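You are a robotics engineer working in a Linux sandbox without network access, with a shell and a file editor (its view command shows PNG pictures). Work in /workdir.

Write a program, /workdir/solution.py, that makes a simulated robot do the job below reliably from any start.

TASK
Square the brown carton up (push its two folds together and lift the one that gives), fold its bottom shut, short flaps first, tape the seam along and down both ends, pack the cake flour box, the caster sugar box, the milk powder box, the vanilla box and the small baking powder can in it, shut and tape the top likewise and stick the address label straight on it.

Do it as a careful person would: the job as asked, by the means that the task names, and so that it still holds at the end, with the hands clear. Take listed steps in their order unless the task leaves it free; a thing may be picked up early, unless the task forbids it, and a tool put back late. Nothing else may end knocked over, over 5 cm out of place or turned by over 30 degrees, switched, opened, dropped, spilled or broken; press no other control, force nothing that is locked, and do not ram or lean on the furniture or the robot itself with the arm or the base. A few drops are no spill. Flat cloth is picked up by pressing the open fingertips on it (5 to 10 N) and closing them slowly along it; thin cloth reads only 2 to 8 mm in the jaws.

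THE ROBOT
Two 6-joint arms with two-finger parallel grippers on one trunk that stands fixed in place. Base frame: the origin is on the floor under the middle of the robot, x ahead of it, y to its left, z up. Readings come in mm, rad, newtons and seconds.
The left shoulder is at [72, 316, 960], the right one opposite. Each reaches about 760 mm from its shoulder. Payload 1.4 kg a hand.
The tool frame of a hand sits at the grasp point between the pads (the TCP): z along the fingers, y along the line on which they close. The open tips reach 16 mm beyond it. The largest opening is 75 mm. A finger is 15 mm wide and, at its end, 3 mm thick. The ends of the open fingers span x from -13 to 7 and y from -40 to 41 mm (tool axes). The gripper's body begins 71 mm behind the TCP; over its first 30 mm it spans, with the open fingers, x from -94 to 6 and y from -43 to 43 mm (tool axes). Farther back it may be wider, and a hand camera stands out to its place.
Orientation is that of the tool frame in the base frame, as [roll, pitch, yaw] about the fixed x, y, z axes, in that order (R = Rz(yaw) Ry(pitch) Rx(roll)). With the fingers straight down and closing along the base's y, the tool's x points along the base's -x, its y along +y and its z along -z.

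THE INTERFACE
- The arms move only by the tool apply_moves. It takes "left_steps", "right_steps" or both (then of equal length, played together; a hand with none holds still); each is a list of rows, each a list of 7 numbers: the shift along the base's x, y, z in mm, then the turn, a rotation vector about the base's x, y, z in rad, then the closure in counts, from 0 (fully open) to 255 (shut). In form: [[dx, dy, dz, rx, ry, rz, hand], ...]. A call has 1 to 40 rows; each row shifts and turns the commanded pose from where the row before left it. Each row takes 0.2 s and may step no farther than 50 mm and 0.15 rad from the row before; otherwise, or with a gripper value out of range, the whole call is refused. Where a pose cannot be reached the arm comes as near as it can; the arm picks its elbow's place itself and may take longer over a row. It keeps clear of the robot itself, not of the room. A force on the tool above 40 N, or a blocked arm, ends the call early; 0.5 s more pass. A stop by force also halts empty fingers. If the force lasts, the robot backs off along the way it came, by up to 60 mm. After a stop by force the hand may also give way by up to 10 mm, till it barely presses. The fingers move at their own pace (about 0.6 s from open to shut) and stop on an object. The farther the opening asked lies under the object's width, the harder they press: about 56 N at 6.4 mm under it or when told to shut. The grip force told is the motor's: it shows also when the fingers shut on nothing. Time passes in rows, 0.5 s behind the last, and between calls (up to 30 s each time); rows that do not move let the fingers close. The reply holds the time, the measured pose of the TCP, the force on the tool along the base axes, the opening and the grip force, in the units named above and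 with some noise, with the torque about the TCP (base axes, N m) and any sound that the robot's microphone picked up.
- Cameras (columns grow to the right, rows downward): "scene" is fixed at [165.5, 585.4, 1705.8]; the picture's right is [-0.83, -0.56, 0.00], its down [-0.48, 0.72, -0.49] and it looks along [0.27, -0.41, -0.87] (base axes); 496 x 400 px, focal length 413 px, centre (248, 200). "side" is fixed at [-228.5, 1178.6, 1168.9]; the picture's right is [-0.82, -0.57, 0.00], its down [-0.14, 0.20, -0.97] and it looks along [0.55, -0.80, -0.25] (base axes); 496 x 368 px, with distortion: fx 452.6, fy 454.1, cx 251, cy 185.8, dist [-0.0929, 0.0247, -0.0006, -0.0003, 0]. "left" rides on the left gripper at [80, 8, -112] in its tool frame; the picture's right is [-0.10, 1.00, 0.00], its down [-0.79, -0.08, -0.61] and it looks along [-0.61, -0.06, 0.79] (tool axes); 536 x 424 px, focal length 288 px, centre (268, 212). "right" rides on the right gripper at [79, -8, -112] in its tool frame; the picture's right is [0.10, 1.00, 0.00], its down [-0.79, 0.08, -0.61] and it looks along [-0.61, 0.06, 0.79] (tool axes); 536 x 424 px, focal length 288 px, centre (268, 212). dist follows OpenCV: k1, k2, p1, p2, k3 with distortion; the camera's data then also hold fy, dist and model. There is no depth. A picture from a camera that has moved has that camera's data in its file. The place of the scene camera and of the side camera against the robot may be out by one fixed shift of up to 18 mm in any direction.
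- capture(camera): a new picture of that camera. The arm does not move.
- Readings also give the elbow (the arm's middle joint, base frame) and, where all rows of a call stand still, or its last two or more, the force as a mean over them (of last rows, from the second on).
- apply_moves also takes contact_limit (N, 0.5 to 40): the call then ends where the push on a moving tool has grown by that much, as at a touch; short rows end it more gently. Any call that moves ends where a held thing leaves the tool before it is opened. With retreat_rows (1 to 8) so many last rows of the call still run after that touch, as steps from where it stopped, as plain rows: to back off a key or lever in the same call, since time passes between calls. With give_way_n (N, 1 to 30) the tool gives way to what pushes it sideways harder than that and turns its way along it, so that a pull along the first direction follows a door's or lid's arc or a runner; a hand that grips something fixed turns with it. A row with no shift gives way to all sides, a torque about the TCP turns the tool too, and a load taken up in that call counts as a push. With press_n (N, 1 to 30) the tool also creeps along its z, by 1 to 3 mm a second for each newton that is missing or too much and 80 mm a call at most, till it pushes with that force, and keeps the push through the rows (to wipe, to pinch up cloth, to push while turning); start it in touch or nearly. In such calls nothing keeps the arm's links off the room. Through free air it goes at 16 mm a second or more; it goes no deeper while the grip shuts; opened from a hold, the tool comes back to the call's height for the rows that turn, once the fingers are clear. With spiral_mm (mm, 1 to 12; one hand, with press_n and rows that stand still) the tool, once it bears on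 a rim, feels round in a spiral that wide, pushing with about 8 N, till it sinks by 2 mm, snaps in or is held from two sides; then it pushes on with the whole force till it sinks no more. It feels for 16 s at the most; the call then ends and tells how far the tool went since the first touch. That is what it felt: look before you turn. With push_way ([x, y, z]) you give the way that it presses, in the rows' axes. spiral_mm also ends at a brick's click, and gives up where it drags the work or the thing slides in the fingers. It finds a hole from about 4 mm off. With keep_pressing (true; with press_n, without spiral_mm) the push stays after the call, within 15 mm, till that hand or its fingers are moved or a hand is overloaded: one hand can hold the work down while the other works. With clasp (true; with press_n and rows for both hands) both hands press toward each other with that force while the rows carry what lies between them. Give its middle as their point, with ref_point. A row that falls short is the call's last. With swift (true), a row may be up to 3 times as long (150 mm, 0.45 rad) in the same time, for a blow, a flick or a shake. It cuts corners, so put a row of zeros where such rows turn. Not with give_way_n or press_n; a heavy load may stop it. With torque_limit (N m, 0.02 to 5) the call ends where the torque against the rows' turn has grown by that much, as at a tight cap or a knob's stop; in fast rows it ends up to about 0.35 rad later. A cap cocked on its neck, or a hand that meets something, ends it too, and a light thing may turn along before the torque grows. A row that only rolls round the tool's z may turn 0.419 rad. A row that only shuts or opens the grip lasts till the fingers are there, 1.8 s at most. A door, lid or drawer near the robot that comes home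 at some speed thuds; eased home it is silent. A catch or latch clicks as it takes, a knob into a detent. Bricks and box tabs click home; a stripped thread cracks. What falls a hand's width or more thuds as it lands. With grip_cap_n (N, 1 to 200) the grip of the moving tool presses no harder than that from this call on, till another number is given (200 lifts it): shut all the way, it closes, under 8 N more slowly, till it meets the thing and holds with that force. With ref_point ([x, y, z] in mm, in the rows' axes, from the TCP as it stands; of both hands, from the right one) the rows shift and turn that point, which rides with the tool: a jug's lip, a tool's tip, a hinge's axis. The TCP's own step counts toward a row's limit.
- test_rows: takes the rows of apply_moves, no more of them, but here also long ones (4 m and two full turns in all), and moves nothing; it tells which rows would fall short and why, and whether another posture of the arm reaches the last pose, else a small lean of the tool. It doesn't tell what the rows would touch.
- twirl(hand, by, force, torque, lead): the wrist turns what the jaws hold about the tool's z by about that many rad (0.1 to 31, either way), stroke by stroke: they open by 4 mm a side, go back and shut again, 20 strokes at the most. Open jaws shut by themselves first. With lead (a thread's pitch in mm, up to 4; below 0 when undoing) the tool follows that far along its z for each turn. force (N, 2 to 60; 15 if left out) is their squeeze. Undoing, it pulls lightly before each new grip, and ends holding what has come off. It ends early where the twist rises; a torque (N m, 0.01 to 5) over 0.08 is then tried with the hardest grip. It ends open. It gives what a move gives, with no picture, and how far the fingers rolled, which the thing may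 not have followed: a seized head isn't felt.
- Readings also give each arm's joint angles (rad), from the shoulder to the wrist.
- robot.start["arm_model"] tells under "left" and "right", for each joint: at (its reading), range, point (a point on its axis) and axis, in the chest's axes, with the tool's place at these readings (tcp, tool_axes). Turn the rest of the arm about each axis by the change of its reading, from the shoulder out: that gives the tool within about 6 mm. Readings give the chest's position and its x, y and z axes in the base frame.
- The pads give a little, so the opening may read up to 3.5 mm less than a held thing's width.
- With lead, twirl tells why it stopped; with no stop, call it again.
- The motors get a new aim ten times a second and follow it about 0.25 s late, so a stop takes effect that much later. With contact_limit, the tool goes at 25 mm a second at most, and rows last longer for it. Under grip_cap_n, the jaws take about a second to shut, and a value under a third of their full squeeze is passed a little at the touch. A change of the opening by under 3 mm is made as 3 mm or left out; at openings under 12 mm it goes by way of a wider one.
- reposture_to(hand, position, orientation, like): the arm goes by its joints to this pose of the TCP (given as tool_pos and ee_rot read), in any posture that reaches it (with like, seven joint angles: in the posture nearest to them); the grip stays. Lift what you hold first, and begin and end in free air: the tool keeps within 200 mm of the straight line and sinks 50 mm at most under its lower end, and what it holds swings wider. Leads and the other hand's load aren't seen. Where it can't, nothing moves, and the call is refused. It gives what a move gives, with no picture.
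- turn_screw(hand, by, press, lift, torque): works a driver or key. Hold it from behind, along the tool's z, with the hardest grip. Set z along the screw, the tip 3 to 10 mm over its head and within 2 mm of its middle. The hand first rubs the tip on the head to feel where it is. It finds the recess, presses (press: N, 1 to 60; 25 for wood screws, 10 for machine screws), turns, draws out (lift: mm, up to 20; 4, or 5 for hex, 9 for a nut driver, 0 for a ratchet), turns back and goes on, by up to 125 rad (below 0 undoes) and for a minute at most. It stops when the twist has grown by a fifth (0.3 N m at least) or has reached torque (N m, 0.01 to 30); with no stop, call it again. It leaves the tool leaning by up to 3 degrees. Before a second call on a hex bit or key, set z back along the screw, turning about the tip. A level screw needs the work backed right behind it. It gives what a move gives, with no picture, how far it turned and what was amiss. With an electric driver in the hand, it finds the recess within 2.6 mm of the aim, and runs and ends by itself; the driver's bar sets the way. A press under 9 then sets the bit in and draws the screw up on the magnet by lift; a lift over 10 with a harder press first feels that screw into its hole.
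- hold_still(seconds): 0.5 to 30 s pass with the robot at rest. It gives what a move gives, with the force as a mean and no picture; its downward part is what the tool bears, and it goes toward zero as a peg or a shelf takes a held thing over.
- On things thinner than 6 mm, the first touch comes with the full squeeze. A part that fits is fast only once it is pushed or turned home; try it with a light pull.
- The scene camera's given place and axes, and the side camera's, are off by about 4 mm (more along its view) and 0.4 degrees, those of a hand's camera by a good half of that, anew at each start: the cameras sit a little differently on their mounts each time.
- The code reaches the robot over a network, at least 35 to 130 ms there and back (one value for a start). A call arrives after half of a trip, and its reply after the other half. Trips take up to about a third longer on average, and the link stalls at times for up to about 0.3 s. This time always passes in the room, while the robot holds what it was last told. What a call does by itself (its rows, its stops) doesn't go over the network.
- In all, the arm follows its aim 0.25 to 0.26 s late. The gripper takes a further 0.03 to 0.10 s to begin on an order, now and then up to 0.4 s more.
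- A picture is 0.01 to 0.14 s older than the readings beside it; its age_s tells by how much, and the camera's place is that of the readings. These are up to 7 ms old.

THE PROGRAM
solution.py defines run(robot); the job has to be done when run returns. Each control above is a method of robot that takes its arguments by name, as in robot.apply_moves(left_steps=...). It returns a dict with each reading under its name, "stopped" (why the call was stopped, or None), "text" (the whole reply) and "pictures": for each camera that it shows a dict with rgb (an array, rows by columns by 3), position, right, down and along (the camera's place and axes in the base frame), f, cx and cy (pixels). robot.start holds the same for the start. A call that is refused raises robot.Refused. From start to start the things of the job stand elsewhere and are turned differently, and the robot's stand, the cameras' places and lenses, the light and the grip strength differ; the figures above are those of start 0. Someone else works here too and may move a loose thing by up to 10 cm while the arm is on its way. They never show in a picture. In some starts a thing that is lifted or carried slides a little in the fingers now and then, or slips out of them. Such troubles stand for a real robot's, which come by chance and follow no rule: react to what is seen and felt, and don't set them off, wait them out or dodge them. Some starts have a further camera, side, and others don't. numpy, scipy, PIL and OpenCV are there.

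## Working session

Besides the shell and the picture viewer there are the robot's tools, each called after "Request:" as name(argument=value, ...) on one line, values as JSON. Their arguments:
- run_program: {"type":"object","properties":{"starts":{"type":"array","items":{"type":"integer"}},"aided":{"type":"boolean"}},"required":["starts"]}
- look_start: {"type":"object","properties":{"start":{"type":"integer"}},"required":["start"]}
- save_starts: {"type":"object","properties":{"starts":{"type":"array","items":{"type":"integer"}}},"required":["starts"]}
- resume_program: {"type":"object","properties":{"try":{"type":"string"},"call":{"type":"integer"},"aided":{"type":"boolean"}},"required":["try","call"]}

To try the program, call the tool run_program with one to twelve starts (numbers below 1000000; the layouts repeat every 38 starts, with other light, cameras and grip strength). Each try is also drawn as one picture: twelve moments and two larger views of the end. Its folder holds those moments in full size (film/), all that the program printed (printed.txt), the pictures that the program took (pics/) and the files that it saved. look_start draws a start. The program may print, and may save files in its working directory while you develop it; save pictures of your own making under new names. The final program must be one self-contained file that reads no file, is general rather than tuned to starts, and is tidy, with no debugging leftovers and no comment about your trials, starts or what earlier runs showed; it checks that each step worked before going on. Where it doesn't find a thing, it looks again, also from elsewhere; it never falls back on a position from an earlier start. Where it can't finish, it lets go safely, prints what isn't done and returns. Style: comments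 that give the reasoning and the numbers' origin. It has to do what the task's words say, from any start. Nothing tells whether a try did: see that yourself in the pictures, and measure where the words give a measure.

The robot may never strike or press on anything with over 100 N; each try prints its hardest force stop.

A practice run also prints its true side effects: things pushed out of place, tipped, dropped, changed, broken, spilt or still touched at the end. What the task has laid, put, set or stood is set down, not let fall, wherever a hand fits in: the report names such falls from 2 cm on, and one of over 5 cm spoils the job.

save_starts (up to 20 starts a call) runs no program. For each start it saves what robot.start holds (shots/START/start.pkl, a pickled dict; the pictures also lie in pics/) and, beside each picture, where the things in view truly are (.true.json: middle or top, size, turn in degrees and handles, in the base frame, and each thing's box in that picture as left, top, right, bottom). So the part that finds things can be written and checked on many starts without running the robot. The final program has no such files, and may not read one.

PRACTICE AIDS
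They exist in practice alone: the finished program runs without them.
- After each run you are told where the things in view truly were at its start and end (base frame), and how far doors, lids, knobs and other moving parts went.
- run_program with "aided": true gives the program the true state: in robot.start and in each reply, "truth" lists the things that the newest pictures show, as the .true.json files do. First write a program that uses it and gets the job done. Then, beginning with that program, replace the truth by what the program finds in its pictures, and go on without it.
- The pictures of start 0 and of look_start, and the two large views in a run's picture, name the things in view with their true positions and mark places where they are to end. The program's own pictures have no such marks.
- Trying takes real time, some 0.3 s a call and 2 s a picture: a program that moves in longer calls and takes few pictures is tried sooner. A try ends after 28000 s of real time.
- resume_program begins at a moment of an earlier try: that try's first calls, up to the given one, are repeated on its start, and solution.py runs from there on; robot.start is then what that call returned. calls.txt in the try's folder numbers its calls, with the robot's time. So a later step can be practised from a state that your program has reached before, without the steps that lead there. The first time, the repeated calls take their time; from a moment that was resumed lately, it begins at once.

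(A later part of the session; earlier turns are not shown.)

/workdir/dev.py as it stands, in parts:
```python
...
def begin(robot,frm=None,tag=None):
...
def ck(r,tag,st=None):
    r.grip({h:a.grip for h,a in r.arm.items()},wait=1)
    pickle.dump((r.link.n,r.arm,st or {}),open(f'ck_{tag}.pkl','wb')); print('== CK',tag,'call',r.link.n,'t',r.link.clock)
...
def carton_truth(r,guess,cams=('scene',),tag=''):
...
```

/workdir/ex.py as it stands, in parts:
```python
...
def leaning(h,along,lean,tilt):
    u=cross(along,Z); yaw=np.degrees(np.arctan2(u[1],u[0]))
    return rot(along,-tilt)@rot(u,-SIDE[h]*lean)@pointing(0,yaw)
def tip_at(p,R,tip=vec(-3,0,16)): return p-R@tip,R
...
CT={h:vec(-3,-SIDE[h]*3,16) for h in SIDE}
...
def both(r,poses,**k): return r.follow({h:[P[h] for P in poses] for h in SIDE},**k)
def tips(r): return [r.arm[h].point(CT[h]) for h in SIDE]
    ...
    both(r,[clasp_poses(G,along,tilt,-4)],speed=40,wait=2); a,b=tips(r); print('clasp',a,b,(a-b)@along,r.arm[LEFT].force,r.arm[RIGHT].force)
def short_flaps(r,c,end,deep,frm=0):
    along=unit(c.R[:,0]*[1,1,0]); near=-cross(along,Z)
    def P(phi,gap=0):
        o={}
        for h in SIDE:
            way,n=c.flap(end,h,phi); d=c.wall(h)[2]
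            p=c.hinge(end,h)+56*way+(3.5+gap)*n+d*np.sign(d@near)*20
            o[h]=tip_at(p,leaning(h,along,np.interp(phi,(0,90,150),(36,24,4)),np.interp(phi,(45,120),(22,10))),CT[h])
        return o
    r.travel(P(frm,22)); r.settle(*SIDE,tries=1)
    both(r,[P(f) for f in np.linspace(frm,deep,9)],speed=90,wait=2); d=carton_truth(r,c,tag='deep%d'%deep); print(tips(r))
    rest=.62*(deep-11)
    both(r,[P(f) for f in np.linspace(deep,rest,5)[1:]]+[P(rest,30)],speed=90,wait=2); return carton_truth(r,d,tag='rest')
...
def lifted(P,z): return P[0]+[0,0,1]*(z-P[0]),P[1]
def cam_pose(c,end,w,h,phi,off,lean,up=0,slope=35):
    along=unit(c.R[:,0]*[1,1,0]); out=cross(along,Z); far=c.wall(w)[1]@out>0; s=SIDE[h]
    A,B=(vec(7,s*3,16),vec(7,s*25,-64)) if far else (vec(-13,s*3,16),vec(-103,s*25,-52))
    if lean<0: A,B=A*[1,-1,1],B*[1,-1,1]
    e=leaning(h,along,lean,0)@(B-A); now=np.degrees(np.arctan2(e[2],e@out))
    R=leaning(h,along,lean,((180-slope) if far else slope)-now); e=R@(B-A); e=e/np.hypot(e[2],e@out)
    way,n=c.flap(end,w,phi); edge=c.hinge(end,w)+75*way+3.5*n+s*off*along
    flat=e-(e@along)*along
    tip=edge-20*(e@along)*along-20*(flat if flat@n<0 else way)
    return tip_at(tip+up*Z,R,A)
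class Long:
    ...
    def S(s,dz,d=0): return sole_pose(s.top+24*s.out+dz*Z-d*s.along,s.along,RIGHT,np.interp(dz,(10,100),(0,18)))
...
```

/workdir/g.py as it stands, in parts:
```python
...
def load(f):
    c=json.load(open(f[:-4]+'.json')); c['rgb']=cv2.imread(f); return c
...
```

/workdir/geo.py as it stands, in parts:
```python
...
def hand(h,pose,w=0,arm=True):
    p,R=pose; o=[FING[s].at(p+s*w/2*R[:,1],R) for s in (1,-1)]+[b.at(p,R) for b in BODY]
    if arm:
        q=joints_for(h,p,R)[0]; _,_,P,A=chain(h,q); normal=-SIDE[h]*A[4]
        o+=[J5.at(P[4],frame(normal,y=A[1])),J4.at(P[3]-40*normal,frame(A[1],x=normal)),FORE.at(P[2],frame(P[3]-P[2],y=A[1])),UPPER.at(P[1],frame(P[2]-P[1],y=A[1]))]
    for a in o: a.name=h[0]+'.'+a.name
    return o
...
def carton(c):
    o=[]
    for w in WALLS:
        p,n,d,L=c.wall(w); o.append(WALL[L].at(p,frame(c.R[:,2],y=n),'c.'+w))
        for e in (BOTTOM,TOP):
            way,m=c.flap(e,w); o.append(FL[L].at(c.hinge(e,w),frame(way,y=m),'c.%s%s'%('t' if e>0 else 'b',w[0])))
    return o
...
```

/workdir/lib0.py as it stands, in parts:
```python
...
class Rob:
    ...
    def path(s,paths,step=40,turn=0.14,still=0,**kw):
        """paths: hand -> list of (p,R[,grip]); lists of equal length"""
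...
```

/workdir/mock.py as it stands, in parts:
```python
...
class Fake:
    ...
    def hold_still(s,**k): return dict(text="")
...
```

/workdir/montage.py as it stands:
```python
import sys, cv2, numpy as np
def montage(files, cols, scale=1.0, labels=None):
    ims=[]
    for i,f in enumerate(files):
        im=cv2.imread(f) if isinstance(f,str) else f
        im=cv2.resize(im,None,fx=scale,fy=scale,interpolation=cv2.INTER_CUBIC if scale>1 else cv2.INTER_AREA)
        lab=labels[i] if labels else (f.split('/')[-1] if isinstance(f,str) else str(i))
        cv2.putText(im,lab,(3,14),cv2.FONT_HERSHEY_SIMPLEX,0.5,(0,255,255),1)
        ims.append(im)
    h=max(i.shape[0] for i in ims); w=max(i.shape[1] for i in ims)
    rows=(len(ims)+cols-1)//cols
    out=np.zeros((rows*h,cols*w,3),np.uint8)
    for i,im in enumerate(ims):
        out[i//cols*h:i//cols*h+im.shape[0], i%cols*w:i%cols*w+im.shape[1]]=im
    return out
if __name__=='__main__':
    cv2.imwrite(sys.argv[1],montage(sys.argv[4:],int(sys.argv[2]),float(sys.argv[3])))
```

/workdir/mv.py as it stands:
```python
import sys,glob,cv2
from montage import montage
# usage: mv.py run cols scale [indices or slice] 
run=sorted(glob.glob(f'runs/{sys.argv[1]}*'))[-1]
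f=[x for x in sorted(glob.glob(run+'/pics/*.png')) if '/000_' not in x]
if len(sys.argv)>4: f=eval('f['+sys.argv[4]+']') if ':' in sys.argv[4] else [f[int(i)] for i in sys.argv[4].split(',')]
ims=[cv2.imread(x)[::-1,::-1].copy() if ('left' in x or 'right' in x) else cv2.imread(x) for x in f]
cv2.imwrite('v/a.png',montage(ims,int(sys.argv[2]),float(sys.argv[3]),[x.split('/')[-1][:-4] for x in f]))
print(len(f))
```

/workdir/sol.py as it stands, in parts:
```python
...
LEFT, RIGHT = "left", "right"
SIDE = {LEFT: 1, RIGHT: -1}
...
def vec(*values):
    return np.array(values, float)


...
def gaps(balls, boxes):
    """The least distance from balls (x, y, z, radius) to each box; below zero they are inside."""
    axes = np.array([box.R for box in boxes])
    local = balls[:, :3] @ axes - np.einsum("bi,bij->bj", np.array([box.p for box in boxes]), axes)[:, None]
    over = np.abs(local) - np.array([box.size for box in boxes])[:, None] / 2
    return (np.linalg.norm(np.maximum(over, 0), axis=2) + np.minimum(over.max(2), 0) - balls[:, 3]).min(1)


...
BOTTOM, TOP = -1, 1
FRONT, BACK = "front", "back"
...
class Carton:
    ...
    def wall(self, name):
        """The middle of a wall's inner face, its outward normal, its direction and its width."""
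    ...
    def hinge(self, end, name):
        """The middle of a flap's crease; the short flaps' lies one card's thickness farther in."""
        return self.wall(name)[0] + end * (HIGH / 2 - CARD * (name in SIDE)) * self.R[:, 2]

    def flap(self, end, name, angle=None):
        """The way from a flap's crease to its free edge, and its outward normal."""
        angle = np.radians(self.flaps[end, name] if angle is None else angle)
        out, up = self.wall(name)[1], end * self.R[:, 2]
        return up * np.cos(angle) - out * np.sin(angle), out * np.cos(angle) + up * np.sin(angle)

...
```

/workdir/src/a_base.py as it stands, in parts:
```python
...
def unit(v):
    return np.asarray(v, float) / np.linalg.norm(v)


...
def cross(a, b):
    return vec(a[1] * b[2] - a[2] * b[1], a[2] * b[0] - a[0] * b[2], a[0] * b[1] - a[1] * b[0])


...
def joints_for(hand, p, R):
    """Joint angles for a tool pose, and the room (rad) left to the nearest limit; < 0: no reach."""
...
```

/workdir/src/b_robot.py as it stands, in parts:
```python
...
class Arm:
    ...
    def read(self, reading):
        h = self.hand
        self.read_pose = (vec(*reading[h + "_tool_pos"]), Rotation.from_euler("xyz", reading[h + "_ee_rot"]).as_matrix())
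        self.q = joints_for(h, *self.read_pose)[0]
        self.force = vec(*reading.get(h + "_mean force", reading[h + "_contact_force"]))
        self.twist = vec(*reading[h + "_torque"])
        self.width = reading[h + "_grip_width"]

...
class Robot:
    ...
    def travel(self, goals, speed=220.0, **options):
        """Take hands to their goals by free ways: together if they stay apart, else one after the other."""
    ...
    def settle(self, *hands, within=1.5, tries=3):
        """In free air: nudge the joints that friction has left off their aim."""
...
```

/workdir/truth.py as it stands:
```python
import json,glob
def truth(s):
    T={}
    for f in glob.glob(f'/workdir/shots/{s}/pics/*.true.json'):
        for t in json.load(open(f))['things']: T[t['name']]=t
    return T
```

View /workdir/v/a.png

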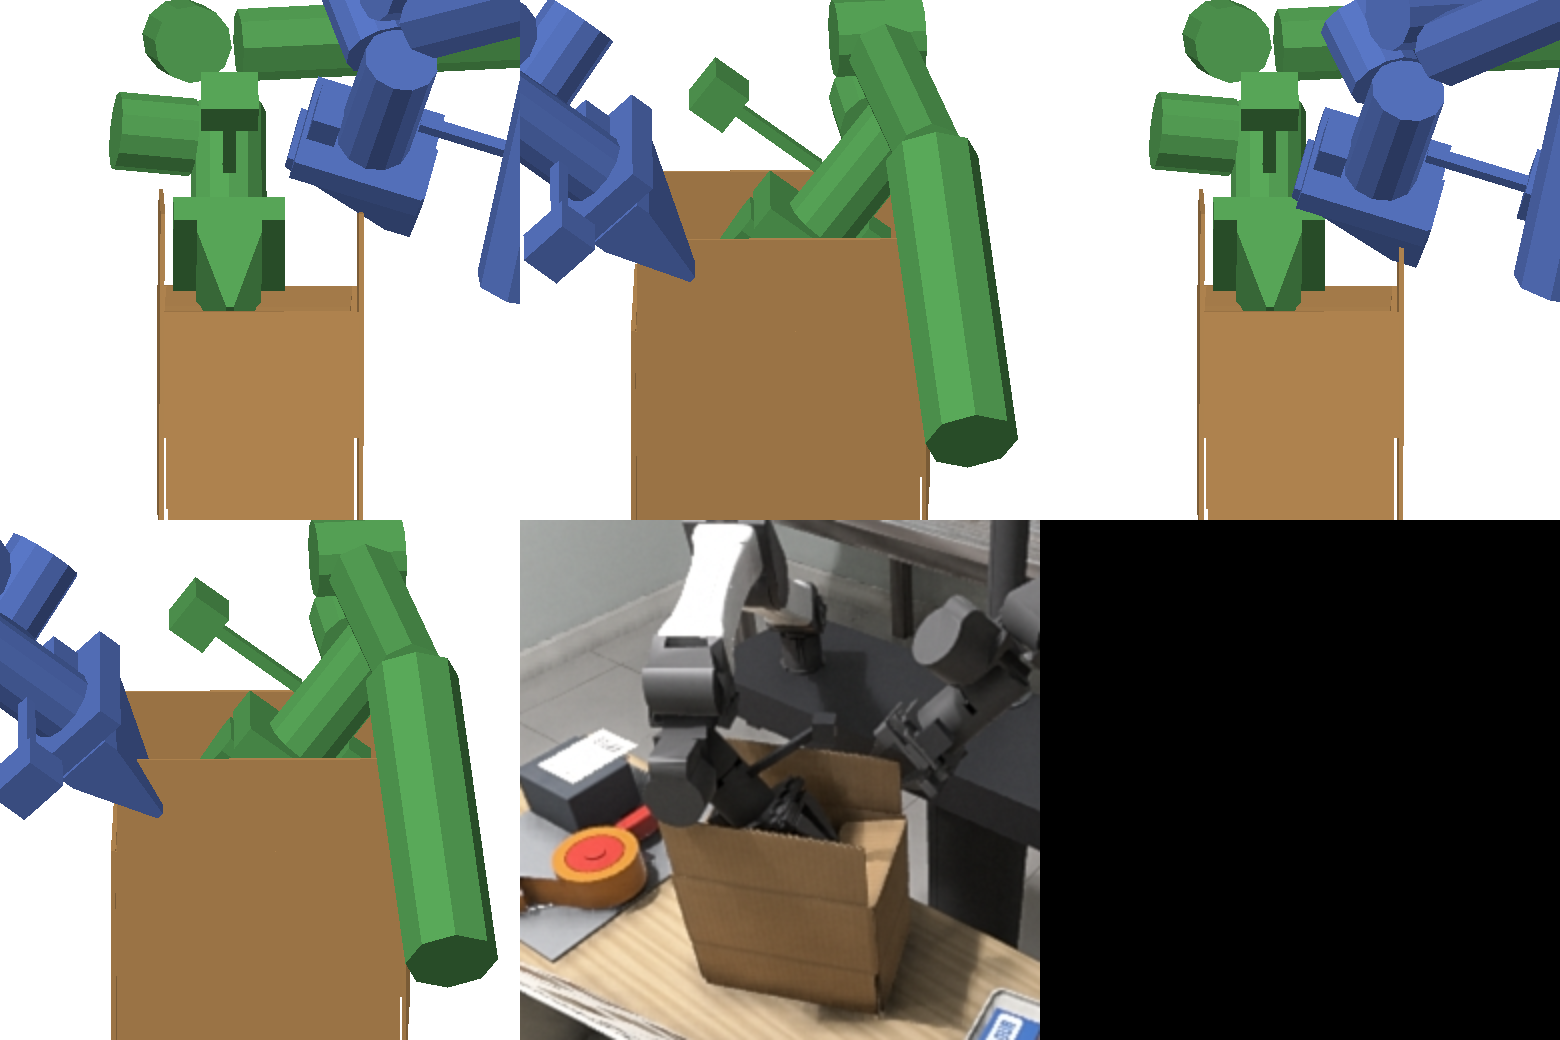

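```bash
cd /workdir && python3 - <<'EOF'
s=open('/workdir/ex.py').read()
a=s.index('def short_flaps'); b=s.index('SOLE=')
s=s[:a]+'''def short_flaps(r,c,end,deep,frm=0,holds=(0,)):
    along=unit(c.R[:,0]*[1,1,0]); near=-cross(along,Z)
    def P(phi,gap=0):
        o={}
        for h in SIDE:
            way,n=c.flap(end,h,phi); d=c.wall(h)[2]
            p=c.hinge(end,h)+56*way+(3.5+gap)*n+d*np.sign(d@near)*20
            o[h]=tip_at(p,leaning(h,along,np.interp(phi,(0,90,150),(36,24,4)),np.interp(phi,(45,120),(22,10))),CT[h])
        return o
    r.travel(P(frm,22)); r.settle(*SIDE,tries=1)
    for hold in holds:
        both(r,[P(f) for f in np.linspace(frm,deep,9)],speed=90,wait=2); d=carton_truth(r,c,tag='deep%d'%deep); print(tips(r))
        if hold: r.link.hold_still(seconds=hold)
        frm=80
        both(r,[P(f) for f in np.linspace(deep,frm,5)[1:]]+[P(frm,30)],speed=90,wait=2); d=carton_truth(r,d,tag='rest after %d'%hold)
    return d
def long_flaps(r,c,end,deep=92,frm=0,steps=(30,60),holds=(0,)):
    along=unit(c.R[:,0]*[1,1,0]); out=cross(along,Z)
    near,far=(FRONT,BACK) if c.R[:,1]@out>0 else (BACK,FRONT)
    def P(phi,gap=0):
        o={}
        for h,w,tip,tilt in ((LEFT,near,vec(-13,-3,16),np.interp(phi,(0,90),(38,10))),(RIGHT,far,vec(7,3,16),4)):
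            way,n=c.flap(end,w,phi)
            p=c.hinge(end,w)+55*way+(3.5+gap)*n+SIDE[h]*np.interp(phi,(30,80),(4,20))*along
            o[h]=tip_at(p,leaning(h,along,38 if h==LEFT else np.interp(phi,(0,90),(62,42)),tilt),tip)
        return o
    r.travel(P(frm,20)); r.settle(*SIDE,tries=1); last=frm
    for hold in holds:
        for to in (*steps,deep):
            both(r,[P(f) for f in np.linspace(last,to,4)],speed=70,wait=2); last=to; d=carton_truth(r,c,tag='long%d'%to); print(tips(r),r.arm[LEFT].force,r.arm[RIGHT].force)
            assert d.flaps[end,near]>to/3
        if hold: r.link.hold_still(seconds=hold)
        last=55; steps=()
        both(r,[P(f) for f in np.linspace(deep,last,5)[1:]]+[P(last,30)],speed=90,wait=2); d=carton_truth(r,d,tag='rest after %d'%hold)
    return d
'''+s[b:]
open('/workdir/ex.py','w').write(s)
EOF
cat > solution.py <<'EOF'
import sys; sys.path.insert(0,'/workdir')
from ex import *
def run(robot):
    r,st=begin(robot,'038','stood'); c=st['c']
    c=st['c']=short_flaps(r,c,BOTTOM,143,holds=(5,10,20)); r.link.hold_still(seconds=10); c=st['c']=carton_truth(r,c); ck(r,'short',st)
    c=st['c']=long_flaps(r,c,BOTTOM,96,holds=(10,30)); ck(r,'long',st)
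EOF
python3 -O mock.py 1 | grep -v "^\["
```

```text
    try: runpy.run_path('/workdir/solution.py')['run'](Fake()); print('MOCK OK calls',len(ROWS),'robot s',round(sum(ROWS)*.2+len(ROWS)*.6),'cpu',round(time.time()-t,1),file=out)
         ~~~~~~~~~~~~~~~~~~~~~~~~~~~~~~~~~~~~~~~~~~~~~^^^^^^^^
  File "/workdir/solution.py", line 6, in run
    c=st['c']=long_flaps(r,c,BOTTOM,96,holds=(10,30)); ck(r,'long',st)
              ~~~~~~~~~~^^^^^^^^^^^^^^^^^^^^^^^^^^^^^
  File "/workdir/ex.py", line 122, in long_flaps
    r.travel(P(frm,20)); r.settle(*SIDE,tries=1); last=frm
    ~~~~~~~~^^^^^^^^^^^
  File "/workdir/sol.py", line 341, in travel
    ways = {hand: self.room.route(self.arm[hand], goal, None) for hand, goal in goals.items()}
                  ~~~~~~~~~~~~~~~^^^^^^^^^^^^^^^^^^^^^^^^^^^^
  File "/workdir/sol.py", line 524, in route
    raise Trouble(f"the {hand} arm finds no free way to {np.round(goal[0])}")
sol.Trouble: the right arm finds no free way to [512.  68. 977.]

   near both 87 {'l|carton': -14, 'r|carton': -12}
deep143
   ! 97 hold_still 
   near both 87 {'l|carton': -13, 'r|carton': -10}
rest after 5
   near both 87 {'l|carton': -14, 'r|carton': -12}
deep143
   ! 98 hold_still 
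   near both 87 {'l|carton': -13, 'r|carton': -10}
rest after 10
   near both 87 {'l|carton': -14, 'r|carton': -12}
deep143
   ! 99 hold_still 
   near both 87 {'l|carton': -13, 'r|carton': -10}
rest after 20
   ! 100 hold_still 
None
== CK short call 100 t 0.0
```

```bash
cd /workdir && python3 - <<'EOF'
s=open('/workdir/ex.py').read()
s=s.replace("((LEFT,near,vec(-13,-3,16),np.interp(phi,(0,90),(38,10))),(RIGHT,far,vec(7,3,16),4))","((RIGHT,near,vec(-13,3,16),np.interp(phi,(0,90),(45,20))),(LEFT,far,vec(7,-3,16),0))")
s=s.replace("leaning(h,along,38 if h==LEFT else np.interp(phi,(0,90),(62,42)),tilt)","leaning(h,along,40,tilt)")
open('/workdir/ex.py','w').write(s)
EOF
python3 -O mock.py 1 | grep -v "^\[" | sed -n '1p;18,60p'
```

```text
MOCK OK calls 17 robot s 44 cpu 1.9
None
== CK short call 100 t 0.0
   near both 87 {'l|carton': -2, 'r|carton': -3}
long30
   near both 87 {'l|carton': -6, 'r|carton': -8}
long60
   near both 87 {'l|carton': -12, 'r|carton': -14}
long96
   ! 101 hold_still 
   near both 87 {'l|carton': -13, 'r|carton': -13}
rest after 10
   near both 87 {'l|carton': -13, 'r|carton': -14}
long96
   ! 102 hold_still 
   near both 87 {'l|carton': -13, 'r|carton': -13}
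rest after 30
== CK long call 102 t 0.0
```

Request:
resume_program(try="038_start36", call=96, aided=true)

```text
start 36: the program ran to its end; ended at 269 s after 38 calls; force stops 0; side effects: kit carton back bottom is still touched; kit carton front bottom is still touched; picture: runs/039_start36/film.png
truly, at the start (base frame, mm): brown carton middle [423.0, 95.0, 742.0], turned -88.0 degrees; cake flour box middle [457.0, 333.0, 764.0], turned -170.0 degrees; brown carton inside top [379.0, 94.0, 818.0], turned -88.0 degrees; caster sugar box middle [442.0, 417.0, 761.0], turned -170.0 degrees; milk powder box middle [472.0, 500.0, 759.0], turned -170.0 degrees; vanilla box middle [455.0, 566.0, 758.0], turned -170.0 degrees; small baking powder can middle [365.0, 514.0, 764.0], turned -170.0 degrees; address label middle [393.0, -417.0, 823.0], turned -88.0 degrees; brown carton back bottom flap middle [338.0, -57.0, 751.0], turned to 0.0 degrees (shut 90.0, open 0.0); brown carton front bottom flap middle [334.0, 92.0, 742.0], turned to 0.0 degrees (shut 90.0, open 0.0); brown carton left bottom flap middle [337.0, 128.0, 748.0], turned to 0.0 degrees (shut 90.0, open 0.0); brown carton back wall middle [427.0, -55.0, 751.0], turned to 178.0 degrees (shut 90.0, open 0.0); brown carton left wall middle [422.0, 130.0, 748.0], turned to 2.0 degrees (shut 90.0, open 0.0); brown carton back top flap middle [516.0, -53.0, 751.0], turned to 0.0 degrees (shut 90.0, open 0.0); brown carton front top flap middle [512.0, 97.0, 742.0], turned to 0.0 degrees (shut 90.0, open 0.0); brown carton left top flap middle [507.0, 132.0, 748.0], turned to 0.0 degrees (shut 90.0, open 0.0)
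truly, at the end (base frame, mm): brown carton middle [353.0, -6.0, 866.0], turned -57.0 degrees; cake flour box middle [457.0, 333.0, 764.0], turned -170.0 degrees; caster sugar box middle [442.0, 417.0, 761.0], turned -170.0 degrees; milk powder box middle [472.0, 500.0, 759.0], turned -170.0 degrees; vanilla box middle [455.0, 566.0, 758.0], turned -170.0 degrees; small baking powder can middle [365.0, 514.0, 764.0], turned -170.0 degrees; address label middle [393.0, -417.0, 823.0], turned -88.0 degrees; brown carton back bottom flap middle [479.0, 69.0, 963.0], turned to 3.4 degrees (shut 90.0, open 0.0); brown carton front bottom flap middle [374.0, 8.0, 943.0], turned to 49.7 degrees (shut 90.0, open 0.0); brown carton right bottom flap middle [459.0, -29.0, 919.0], turned to 87.2 degrees (shut 90.0, open 0.0); brown carton back wall middle [485.0, 73.0, 875.0], turned to 92.6 degrees (shut 90.0, open 0.0); brown carton left bottom flap middle [375.0, 93.0, 918.0], turned to 88.7 degrees (shut 90.0, open 0.0); brown carton right wall middle [481.0, -60.0, 871.0], turned to 87.4 degrees (shut 90.0, open 0.0); brown carton left wall middle [358.0, 127.0, 871.0], turned to 87.4 degrees (shut 90.0, open 0.0); brown carton front top flap middle [359.0, -2.0, 778.0], turned to 2.5 degrees (shut 90.0, open 0.0); brown carton back top flap middle [490.0, 76.0, 786.0], turned to -1.4 degrees (shut 90.0, open 0.0)
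truly, parts that move: brown carton back bottom flap turns from 90 (shut) to 0 (open) degrees: 0 at the start, -4.3 to 12.5 on the way, 3.4 at the end; brown carton front bottom flap turns from 90 (shut) to 0 (open) degrees: 0 at the start, 0 to 81.9 on the way, 49.7 at the end; brown carton left bottom flap turns from 90 (shut) to 0 (open) degrees: 0 at the start, 0 to 138.6 on the way, 88.7 at the end; brown carton back wall turns from 90 (shut) to 0 (open) degrees: 178 at the start, 45 to 178 on the way, 92.6 at the end; brown carton left wall turns from 90 (shut) to 0 (open) degrees: 2 at the start, 2 to 135 on the way, 87.4 at the end; brown carton back top flap turns from 90 (shut) to 0 (open) degrees: 0 at the start, -1.4 to 0.1 on the way, -1.4 at the end; brown carton front top flap turns from 90 (shut) to 0 (open) degrees: 0 at the start, 0 to 4.5 on the way, 2.5 at the end; brown carton left top flap turns from 90 (shut) to 0 (open) degrees: 0 at the start, 0 to 0 on the way, 0 at the end
```

```bash
cd /workdir && cat runs/039_start36/log.txt
```

```text
deep143 #100 p [419.1  32.6 866.4] along az 115 el -0 top pitch -90 skew 89.7 br=133 bl=135 res 0.6/5
[array([383.7,  74.6, 882.4]), array([427.2, -36.9, 884.1])]
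rest after 5 #103 p [416.8  31.5 866.3] along az 115 el -0 top pitch -90 skew 89.7 bl=80 br=80 res 0.7/5
deep143 #105 p [418.3  32.2 866.3] along az 115 el -0 top pitch -90 skew 89.4 bl=139 br=139 res 0.6/5
[array([382.7,  77.2, 880.2]), array([419.4, -41.2, 878.5])]
rest after 10 #108 p [417.8  31.9 866.3] along az 116 el -0 top pitch -90 skew 89.4 bl=84 br=85 res 0.7/5
deep143 #110 p [419.4  32.4 866.3] along az 116 el -0 top pitch -90 skew 89.1 bl=138 br=137 res 0.5/5
[array([383. ,  76.3, 880.7]), array([419. , -40.8, 879.6])]
rest after 20 #113 p [418.6  32.1 866.3] along az 116 el -0 top pitch -90 skew 89.0 bl=84 br=85 res 0.6/5
 #115 p [418.6  32.1 866.3] along az 116 el -0 top pitch -90 skew 89.0 bl=84 br=85 res 0.6/5
== CK short call 116 t 204.6
long30 #121 p [420.9  36.3 866.3] along az 120 el -0 top pitch -90 skew 88.5 bb=6 bf=14 bl=84 br=85 res 0.5/5
[array([494. ,  79.1, 959.3]), array([362. ,   2. , 961.6])] [8.3 3.1 1.4] [-7.4 -5.2  1.1]
long60 #123 p [421.1  37.3 866.3] along az 120 el -0 top pitch -90 skew 89.3 bb=12 bf=28 br=85 bl=85 res 0.5/5
[array([488.2,  79.1, 960. ]), array([372.8,   6.3, 957.8])] [9.1 4.5 3.8] [-8.8 -5.7  4.6]
long96 #125 p [413.8  32.5 866.3] along az 122 el -0 top pitch -90 skew 87.6 bb=11 bf=69 br=87 bl=89 tf=4 res 0.4/5
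[array([482.9,  74.3, 944.4]), array([383.5,  12.1, 936. ])] [4.9 5.1 7.5] [-8.4 -3.   5.3]
rest after 10 #128 p [408.4  24.6 870.3] along az 122 el -0 top pitch -87 skew 87.6 bf=42 bb=4 br=86 bl=88 tf=2 res 0.5/5
long96 #130 p [404.6  24.1 866.3] along az 124 el 0 top pitch -90 skew 87.4 bf=81 bb=6 br=89 bl=90 tb=-1 res 0.5/5
[array([472.4,  79. , 920.2]), array([386.8,   7.9, 931.5])] [5.4 4.6 4.2] [-8.  -3.8  5.1]
rest after 30 #133 p [403.2  22.4 870.4] along az 123 el 0 top pitch -87 skew 87.4 bb=3 bf=50 br=87 bl=89 tf=2 res 0.6/5
== CK long call 134 t 268.8
```

```bash
cd /workdir
cat > /tmp/t.py <<'EOF'
import sys; sys.path.insert(0,'/workdir')
from ex import *; import geo,glob
n,arms,st=pickle.load(open('/workdir/runs/038_start36/ck_short.pkl','rb')); c=st['c']; g=Long(c,BOTTOM)
c.flaps[BOTTOM,LEFT]=100;c.flaps[BOTTOM,RIGHT]=97; Rr=geo.hand(RIGHT,g.S(-12))
for off in (45,70):
  for lean in (0,15,28):
    for slope in (47,55):
        o=[]
        for f in (0,25,48):
            P=cam_pose(c,BOTTOM,g.near,LEFT,f,off,lean,-3,slope); L=geo.hand(LEFT,P); G=geo.gaps(L,Rr+[geo.BEAM,geo.MAST],40); o.append((round(joints_for(LEFT,*P)[1],2),list(G.items())[:1]))
        print(off,lean,slope,o)
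EOF
python3 /tmp/t.py
```

```text
45 0 47 [(np.float64(0.15), [('l.finger|r.camera', 16)]), (np.float64(0.17), [('l.finger|r.camera', -8)]), (np.float64(0.22), [('l.block|r.camera', -13)])]
45 0 55 [(np.float64(0.2), [('l.j5|r.fore', 22)]), (np.float64(0.24), [('l.finger|r.camera', -5)]), (np.float64(0.3), [('l.rail|r.camera', -13)])]
45 15 47 [(np.float64(0.52), [('l.finger|r.camera', 20)]), (np.float64(0.55), [('l.finger|r.camera', -8)]), (np.float64(0.61), [('l.rail|r.camera', -15)])]
45 15 55 [(np.float64(0.59), [('l.finger|r.camera', 29)]), (np.float64(0.63), [('l.finger|r.camera', 0)]), (np.float64(0.7), [('l.rail|r.camera', -9)])]
45 28 47 [(np.float64(0.86), [('l.finger|r.camera', 25)]), (np.float64(0.89), [('l.finger|r.camera', -2)]), (np.float64(0.96), [('l.rail|r.camera', -13)])]
45 28 55 [(np.float64(0.93), [('l.finger|r.camera', 33)]), (np.float64(0.98), [('l.finger|r.camera', 6)]), (np.float64(1.01), [('l.finger|r.camera', -8)])]
70 0 47 [(np.float64(0.19), [('l.finger|r.camera', 16)]), (np.float64(0.21), [('l.finger|r.camera', -9)]), (np.float64(0.27), [('l.block|r.camera', -16)])]
70 0 55 [(np.float64(0.24), [('l.finger|r.camera', 25)]), (np.float64(0.28), [('l.finger|r.camera', -5)]), (np.float64(0.34), [('l.rail|r.camera', -13)])]
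70 15 47 [(np.float64(0.53), [('l.finger|r.camera', 21)]), (np.float64(0.56), [('l.finger|r.camera', -6)]), (np.float64(0.63), [('l.rail|r.camera', -14)])]
70 15 55 [(np.float64(0.6), [('l.finger|r.camera', 30)]), (np.float64(0.65), [('l.finger|r.camera', 2)]), (np.float64(0.71), [('l.rail|r.camera', -9)])]
70 28 47 [(np.float64(0.85), [('l.finger|r.camera', 27)]), (np.float64(0.89), [('l.finger|r.camera', 1)]), (np.float64(0.96), [('l.rail|r.camera', -7)])]
70 28 55 [(np.float64(0.93), [('l.finger|r.camera', 34)]), (np.float64(0.94), [('l.finger|r.camera', 9)]), (np.float64(0.93), [('l.rail|r.camera', 1)])]
```

```bash
cd /workdir && python3 - <<'EOF'
s=open('/workdir/ex.py').read()
s=s.replace("def cam_pose(c,end,w,h,phi,off,lean,up=0,slope=35):","def cam_pose(c,end,w,h,phi,off,lean,up=0,slope=35,d=20):").replace("tip=edge-20*(e@along)*along-20*(flat if flat@n<0 else way)","tip=edge-d*(e@along)*along-d*(flat if flat@n<0 else way)")
open('/workdir/ex.py','w').write(s)
EOF
cat > /tmp/t.py <<'EOF'
import sys; sys.path.insert(0,'/workdir')
from ex import *; import geo,glob
n,arms,st=pickle.load(open('/workdir/runs/038_start36/ck_short.pkl','rb')); c=st['c']; g=Long(c,BOTTOM)
c.flaps[BOTTOM,LEFT]=100;c.flaps[BOTTOM,RIGHT]=97; Rr=geo.hand(RIGHT,g.S(-12))
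for lean in (20,30,40):
  for slope in (32,38,44):
    for d1 in (50,70):
        o=[]
        for f,t in ((0,0),(25,.55),(48,1)):
            d=20+t*(d1-20); P=cam_pose(c,BOTTOM,g.near,LEFT,f,82-(d1-d)*lean/55,lean,-3,slope,d); c.flaps[BOTTOM,g.near]=f; L=geo.hand(LEFT,P); G=geo.gaps(L,Rr+[geo.BEAM,geo.MAST]+[b for b in geo.carton(c) if b.name!='c.bf'],40); o.append((float(round(joints_for(LEFT,*P)[1],2)),*list(G.items())[:1]))
        print(lean,slope,d1,o)
print(geo.gaps(Rr,geo.carton(c),30))
EOF
python3 /tmp/t.py
```

```text
20 32 50 [(0.53, ('l.finger|r.camera', 7)), (0.57, ('l.rail|r.camera', -6)), (0.66, ('l.rail|r.camera', 4))]
20 32 70 [(0.53, ('l.finger|r.camera', 7)), (0.6, ('l.rail|r.camera', 4)), (0.71, ('l.j5|r.camera', 3))]
20 38 50 [(0.58, ('l.finger|r.camera', 14)), (0.64, ('l.rail|r.camera', 2)), (0.73, ('l.rail|r.camera', 2))]
20 38 70 [(0.58, ('l.finger|r.camera', 14)), (0.67, ('l.finger|r.camera', 7)), (0.78, ('l.finger|c.front', 6))]
20 44 50 [(0.63, ('l.finger|r.camera', 20)), (0.7, ('l.finger|r.camera', 5)), (0.8, ('l.rail|r.camera', 0))]
20 44 70 [(0.63, ('l.finger|r.camera', 20)), (0.73, ('l.finger|r.camera', 11)), (0.85, ('l.finger|c.front', 2))]
30 32 50 [(0.78, ('l.finger|r.camera', 13)), (0.83, ('l.rail|r.camera', 1)), (0.91, ('l.rail|r.camera', 8))]
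30 32 70 [(0.78, ('l.finger|r.camera', 12)), (0.86, ('l.rail|r.camera', 10)), (0.97, ('l.rail|r.camera', 10))]
30 38 50 [(0.83, ('l.finger|r.camera', 19)), (0.89, ('l.finger|r.camera', 8)), (0.95, ('l.rail|r.camera', 6))]
30 38 70 [(0.83, ('l.finger|r.camera', 18)), (0.92, ('l.finger|r.camera', 11)), (0.91, ('l.finger|c.front', 6))]
30 44 50 [(0.88, ('l.finger|r.camera', 25)), (0.95, ('l.finger|r.camera', 10)), (0.89, ('l.rail|r.camera', 8))]
30 44 70 [(0.88, ('l.finger|r.camera', 24)), (0.95, ('l.finger|r.camera', 16)), (0.86, ('l.finger|c.front', 2))]
40 32 50 [(0.88, ('l.finger|r.camera', 19)), (0.85, ('l.rail|r.camera', 9)), (0.8, ('l.rail|r.camera', 15))]
40 32 70 [(0.92, ('l.finger|r.camera', 18)), (0.85, ('l.finger|r.camera', 14)), (0.77, ('l.finger|c.front', 12))]
40 38 50 [(0.84, ('l.finger|r.camera', 24)), (0.81, ('l.finger|r.camera', 13)), (0.75, ('l.finger|c.front', 13))]
40 38 70 [(0.88, ('l.finger|r.camera', 23)), (0.81, ('l.finger|r.camera', 17)), (0.72, ('l.finger|c.front', 6))]
40 44 50 [(0.8, ('l.finger|r.camera', 29)), (0.76, ('l.finger|r.camera', 16)), (0.7, ('l.finger|c.front', 9))]
40 44 70 [(0.84, ('l.finger|r.camera', 27)), (0.76, ('l.finger|r.camera', 22)), (0.67, ('l.finger|c.front', 2))]
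{'r.finger|c.br': -5, 'r.finger|c.bl': -2, 'r.rail|c.bf': 0, 'r.rail|c.br': 5, 'r.rail|c.bb': 7, 'r.rail|c.back': 8, 'r.motor|c.bf': 11, 'r.finger|c.bf': 14, 'r.j5|c.bb': 14, 'r.block|c.bf': 18, 'r.block|c.br': 19, 'r.motor|c.bb': 20, 'r.finger|c.bb': 25, 'r.finger|c.back': 26}
```

```bash
cd /workdir && sed -i 's/np.interp(phi,(0,90,150),(36,24,4))/np.interp(phi,(0,90,150,170),(36,24,2,-8))/' ex.py && cat > solution.py <<'EOF'
import sys; sys.path.insert(0,'/workdir')
from ex import *
def run(robot):
    r,st=begin(robot,'038','stood'); c=st['c']
    c=st['c']=short_flaps(r,c,BOTTOM,166,holds=(10,)); ck(r,'short',st)
    c=st['c']=long_flaps(r,c,BOTTOM,100,holds=(10,)); ck(r,'long',st)
EOF
python3 -O mock.py 1 | grep -v "^\[" | head -8
```

```text
MOCK OK calls 11 robot s 30 cpu 1.8
   near both 87 {'l|carton': -14, 'r|carton': -12}
deep166
   ! 97 hold_still 
   near both 87 {'l|carton': -14, 'r|carton': -12}
rest after 10
== CK short call 97 t 0.0
   near both 87 {'l|carton': -2, 'r|carton': -3}
```

Request:
resume_program(try="038_start36", call=96, aided=true)

```text
start 36: the program ran to its end; ended at 187 s after 21 calls; force stops 0; side effects: kit carton back bottom is still touched; kit carton front bottom is still touched; picture: runs/040_start36/film.png
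truly, at the start (base frame, mm): brown carton middle [423.0, 95.0, 742.0], turned -88.0 degrees; cake flour box middle [457.0, 333.0, 764.0], turned -170.0 degrees; brown carton inside top [379.0, 94.0, 818.0], turned -88.0 degrees; caster sugar box middle [442.0, 417.0, 761.0], turned -170.0 degrees; milk powder box middle [472.0, 500.0, 759.0], turned -170.0 degrees; vanilla box middle [455.0, 566.0, 758.0], turned -170.0 degrees; small baking powder can middle [365.0, 514.0, 764.0], turned -170.0 degrees; address label middle [393.0, -417.0, 823.0], turned -88.0 degrees; brown carton back bottom flap middle [338.0, -57.0, 751.0], turned to 0.0 degrees (shut 90.0, open 0.0); brown carton front bottom flap middle [334.0, 92.0, 742.0], turned to 0.0 degrees (shut 90.0, open 0.0); brown carton left bottom flap middle [337.0, 128.0, 748.0], turned to 0.0 degrees (shut 90.0, open 0.0); brown carton back wall middle [427.0, -55.0, 751.0], turned to 178.0 degrees (shut 90.0, open 0.0); brown carton left wall middle [422.0, 130.0, 748.0], turned to 2.0 degrees (shut 90.0, open 0.0); brown carton back top flap middle [516.0, -53.0, 751.0], turned to 0.0 degrees (shut 90.0, open 0.0); brown carton front top flap middle [512.0, 97.0, 742.0], turned to 0.0 degrees (shut 90.0, open 0.0); brown carton left top flap middle [507.0, 132.0, 748.0], turned to 0.0 degrees (shut 90.0, open 0.0)
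truly, at the end (base frame, mm): brown carton middle [351.0, -5.0, 866.0], turned -58.0 degrees; cake flour box middle [457.0, 333.0, 764.0], turned -170.0 degrees; brown carton inside top [414.0, 35.0, 915.0], turned -58.0 degrees; caster sugar box middle [442.0, 417.0, 761.0], turned -170.0 degrees; milk powder box middle [472.0, 500.0, 759.0], turned -170.0 degrees; vanilla box middle [455.0, 566.0, 758.0], turned -170.0 degrees; small baking powder can middle [365.0, 514.0, 764.0], turned -170.0 degrees; address label middle [393.0, -417.0, 823.0], turned -88.0 degrees; brown carton back bottom flap middle [476.0, 70.0, 964.0], turned to 3.6 degrees (shut 90.0, open 0.0); brown carton front bottom flap middle [370.0, 7.0, 946.0], turned to 44.2 degrees (shut 90.0, open 0.0); brown carton right bottom flap middle [455.0, -28.0, 915.0], turned to 93.2 degrees (shut 90.0, open 0.0); brown carton back wall middle [483.0, 74.0, 875.0], turned to 91.5 degrees (shut 90.0, open 0.0); brown carton left bottom flap middle [375.0, 95.0, 916.0], turned to 92.4 degrees (shut 90.0, open 0.0); brown carton right wall middle [477.0, -60.0, 871.0], turned to 88.5 degrees (shut 90.0, open 0.0); brown carton left wall middle [357.0, 129.0, 871.0], turned to 88.5 degrees (shut 90.0, open 0.0); brown carton front top flap middle [357.0, -1.0, 778.0], turned to 2.1 degrees (shut 90.0, open 0.0)
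truly, parts that move: brown carton back bottom flap turns from 90 (shut) to 0 (open) degrees: 0 at the start, 0 to 12.2 on the way, 3.6 at the end; brown carton front bottom flap turns from 90 (shut) to 0 (open) degrees: 0 at the start, 0 to 73 on the way, 44.2 at the end; brown carton left bottom flap turns from 90 (shut) to 0 (open) degrees: 0 at the start, 0 to 152.7 on the way, 92.4 at the end; brown carton back wall turns from 90 (shut) to 0 (open) degrees: 178 at the start, 84 to 178 on the way, 91.5 at the end; brown carton left wall turns from 90 (shut) to 0 (open) degrees: 2 at the start, 2 to 96 on the way, 88.5 at the end; brown carton back top flap turns from 90 (shut) to 0 (open) degrees: 0 at the start, 0 to 1.1 on the way, 1.1 at the end; brown carton front top flap turns from 90 (shut) to 0 (open) degrees: 0 at the start, 0 to 5.6 on the way, 2.1 at the end; brown carton left top flap turns from 90 (shut) to 0 (open) degrees: 0 at the start, 0 to 0 on the way, 0 at the end
```

```bash
cd /workdir && cat runs/040_start36/log.txt
```

```text
deep166 #100 p [419.   31.  866.5] along az 117 el 0 top pitch -90 skew 89.7 br=153 bl=152 res 0.6/5
[array([377.5,  84.6, 868.1]), array([434.6, -50. , 872.1])]
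rest after 10 #103 p [414.2  31.2 866.3] along az 116 el -0 top pitch -90 skew 89.4 bl=92 br=93 res 0.6/5
== CK short call 104 t 157.5
long30 #109 p [415.9  34.4 866.3] along az 120 el 0 top pitch -90 skew 87.4 bb=6 bf=15 bl=92 br=93 tb=1 res 0.5/5
[array([488.7,  77. , 959. ]), array([356.8,   2.7, 964.8])] [8.2 3.3 1.2] [-7.5 -3.9  1.5]
long60 #111 p [415.9  34.3 866.3] along az 120 el -0 top pitch -90 skew 87.4 bb=12 bf=30 br=93 bl=92 res 0.5/5
[array([483.9,  75.4, 959.3]), array([368.4,   7.7, 959.7])] [8.9 4.  4. ] [-9.  -4.7  3.8]
long100 #113 p [407.9  29.4 866.3] along az 122 el -0 top pitch -90 skew 87.4 bb=11 bf=71 br=93 bl=92 tf=5 res 0.4/5
[array([478.2,  72.2, 939.1]), array([379.5,  12.4, 935. ])] [4.5 4.9 7.2] [-5.4 -2.6  8. ]
rest after 10 #116 p [401.1  23.9 870.6] along az 122 el -0 top pitch -87 skew 88.5 bb=4 bf=44 br=93 bl=92 tf=2 res 0.6/5
== CK long call 117 t 186.6
```

```bash
cd /workdir && cat lagf.py && python3 lagf.py 040 lr; python3 mv.py 040 3 1.3
```

```text
# external force at the fingertip from joint lags (friction taken as opposing the last motion)
import sys,pickle,glob
from dev import *
f=open(sorted(glob.glob(f'runs/{sys.argv[1]}*'))[-1]+'/lag.pkl','rb'); last={}; i=0
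while True:
    try: h,q,qc,F,T=pickle.load(f)
    except EOFError: break
    i+=1
    if h in last and h[0] in sys.argv[2]:
        dq=q-last[h]; way=np.clip(dq/0.004,-1,1); lag=qc-q
        tau=(lag-way*FRICTION_LAG)*STIFFNESS
        J=np.array([torques(h,q,e,vec(-3,0,16)) for e in np.eye(3)]).T
        w=1/(FRICTION_LAG*STIFFNESS*(1.3-np.abs(way)))
        x=np.linalg.lstsq(J*w[:,None],tau*w,rcond=None)[0]
        print(i,h[0],'tip',pose_at(h,q)[0].round(),'lag',np.degrees(lag),'dq',np.degrees(dq),'push',x,'read',F)
    last[h]=q
3 l tip [338. 147. 987.] lag [ 0.5 -0.7  0.7 -1.1 -0.6  0.6] dq [ 0.3 -0.   1.1 -2.8 -0.   0.9] push [-0.3 -0.2  0.8] read [ 1.7 -0.3  1.3]
4 r tip [ 469. -100.  992.] lag [ 0.4  1.  -0.9  0.7 -1.  -0.7] dq [ 0.2  1.4 -1.4  1.6 -0.4 -1. ] push [ 0.2  0.7 -0.4] read [-6.3 -1.1 -2.8]
5 l tip [385.  82. 887.] lag [ 0.4  2.1 -0.4  4.8  2.4  0.6] dq [ 15.3  45.7 -36.3  24.8  22.2  18.8] push [-3.   3.  -2.5] read [-1.5  1.9  2.1]
6 r tip [442. -33. 896.] lag [-0.1  2.3 -0.3  0.1  2.8  0.3] dq [ 22.2   3.2   8.5 -12.   45.4  24.9] push [ 0.7 -1.7 -2.5] read [-4.8 -1.1  3.1]
7 l tip [381.  79. 975.] lag [-0.4 -0.9 -1.1  0.8 -0.8 -0.7] dq [ -3.8 -22.9  15.  -16.3 -11.7  -7.8] push [-2.5  2.2  3. ] read [-0.4 -0.5 -2.6]
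8 r tip [426. -31. 977.] lag [-0.2 -0.4 -0.8  0.3 -1.  -0.4] dq [ -8.8  -7.4  -1.7   5.5 -30.8  -8.8] push [ 0.5  1.  -0.7] read [-1.9  0.3 -2. ]
9 l tip [381.  79. 975.] lag [-0.4 -0.9 -1.   0.6 -0.8 -0.8] dq [ 0.   0.  -0.1  0.1  0.1  0. ] push [-2.4  1.9  4.9] read [-0.7 -0.6 -2.3]
10 r tip [426. -32. 977.] lag [-0.2 -0.4 -0.9  0.3 -1.  -0.3] dq [-0. -0.  0.  0. -0. -0.] push [-0.3 -0.7  2.1] read [-2.8 -0.1 -2.5]
11 l tip [521.  94. 992.] lag [ 0.6  1.  -1.4  2.1  1.1  0.9] dq [-17.8  29.5 -35.3   6.5 -29.3  -7.1] push [ 1.3 -2.4 -3.4] read [-6.8  1.4 -3.4]
12 r tip [317. -24. 985.] lag [-0.2  1.2  0.5 -2.5  0.8 -0.5] dq [  3.8 -37.2  58.6 -51.4 -12.3   3.8] push [ 3.2  2.3 -1.6] read [0.2 1.  2.2]
13 l tip [516.  95. 988.] lag [0.5 0.9 0.6 1.  0.6 0.7] dq [ 0.1  0.1 -0.2  2.1  0.5  0.1] push [-0.  -1.9 -2.5] read [0.5 1.  1.9]
14 r tip [325. -20. 989.] lag [-0.3  0.9  0.4 -1.1  0.7  0.8] dq [ 0.   0.3  0.2 -3.4  0.3  0.1] push [0.2 0.4 0.2] read [-0.7  0.1  0.6]
15 l tip [493.  88. 978.] lag [ 2.  -1.4  1.1  1.7 -2.4  1.7] dq [  2.7  -8.   14.3 -10.2   5.1   3.3] push [-3.9 -2.5 -0.2] read [8.2 3.3 1.2]
16 r tip [361.   1. 990.] lag [-0.   1.8 -1.5 -1.2  1.3  0.2] dq [ -0.9  14.1 -18.6  13.9  -2.9  -0.2] push [ 3.5  5.4 -2.3] read [-7.5 -3.9  1.5]
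17 l tip [487.  87. 978.] lag [ 2.4 -0.6  2.3  4.9 -3.2  1.8] dq [ 0.7 -4.9  8.8 -9.6  1.3  1. ] push [-7.4 -2.  -2.6] read [8.9 4.  4. ]
18 r tip [375.   6. 984.] lag [-0.4  2.6 -1.  -3.3  3.7 -1.7] dq [ -1.3  10.1 -13.4  13.5  -3.6  -0.3] push [ 6.7  7.  -4.7] read [-9.  -4.7  3.8]
19 l tip [481.  84. 958.] lag [ 2.1  2.2  3.2  5.2 -2.9  1.3] dq [ 0.5 -1.   7.6 -9.1 -0.1  0.8] push [-5.3 -3.5 -7.4] read [4.5 4.9 7.2]
20 r tip [388.  12. 958.] lag [-0.7  3.3  0.7 -4.   5.1 -1.8] dq [-0.6  9.3 -8.3  6.5 -1.8 -0.9] push [ 7.2  6.5 -6.8] read [-5.4 -2.6  8. ]
21 l tip [474.  82. 993.] lag [-0.1  1.  -0.9  1.9 -2.1 -0.6] dq [ -0.5   3.4 -16.1  22.3  -3.5  -1.5] push [-1.8 -0.1  0.1] read [-4.3  0.8 -1.1]
22 r tip [371.  -1. 991.] lag [-0.  -1.1  0.5 -0.1  1.2  0.2] dq [  1.2 -13.6  11.2  -7.3   6.2   0.7] push [-0.4 -2.3  0.8] read [3.8 0.8 0.8]
23 l tip [473.  82. 993.] lag [-0.   1.  -0.9  1.8 -2.  -0.6] dq [-0.   0.   0.   0.  -0.1  0. ] push [-3.1  1.   0.8] read [-3.6  0.7 -1.1]
24 r tip [371.  -1. 991.] lag [-0.  -1.1  0.4 -0.1  1.2  0.2] dq [-0. -0.  0. -0. -0. -0.] push [ 0.5 -0.5  0.1] read [3.7 1.1 1.3]
6
```

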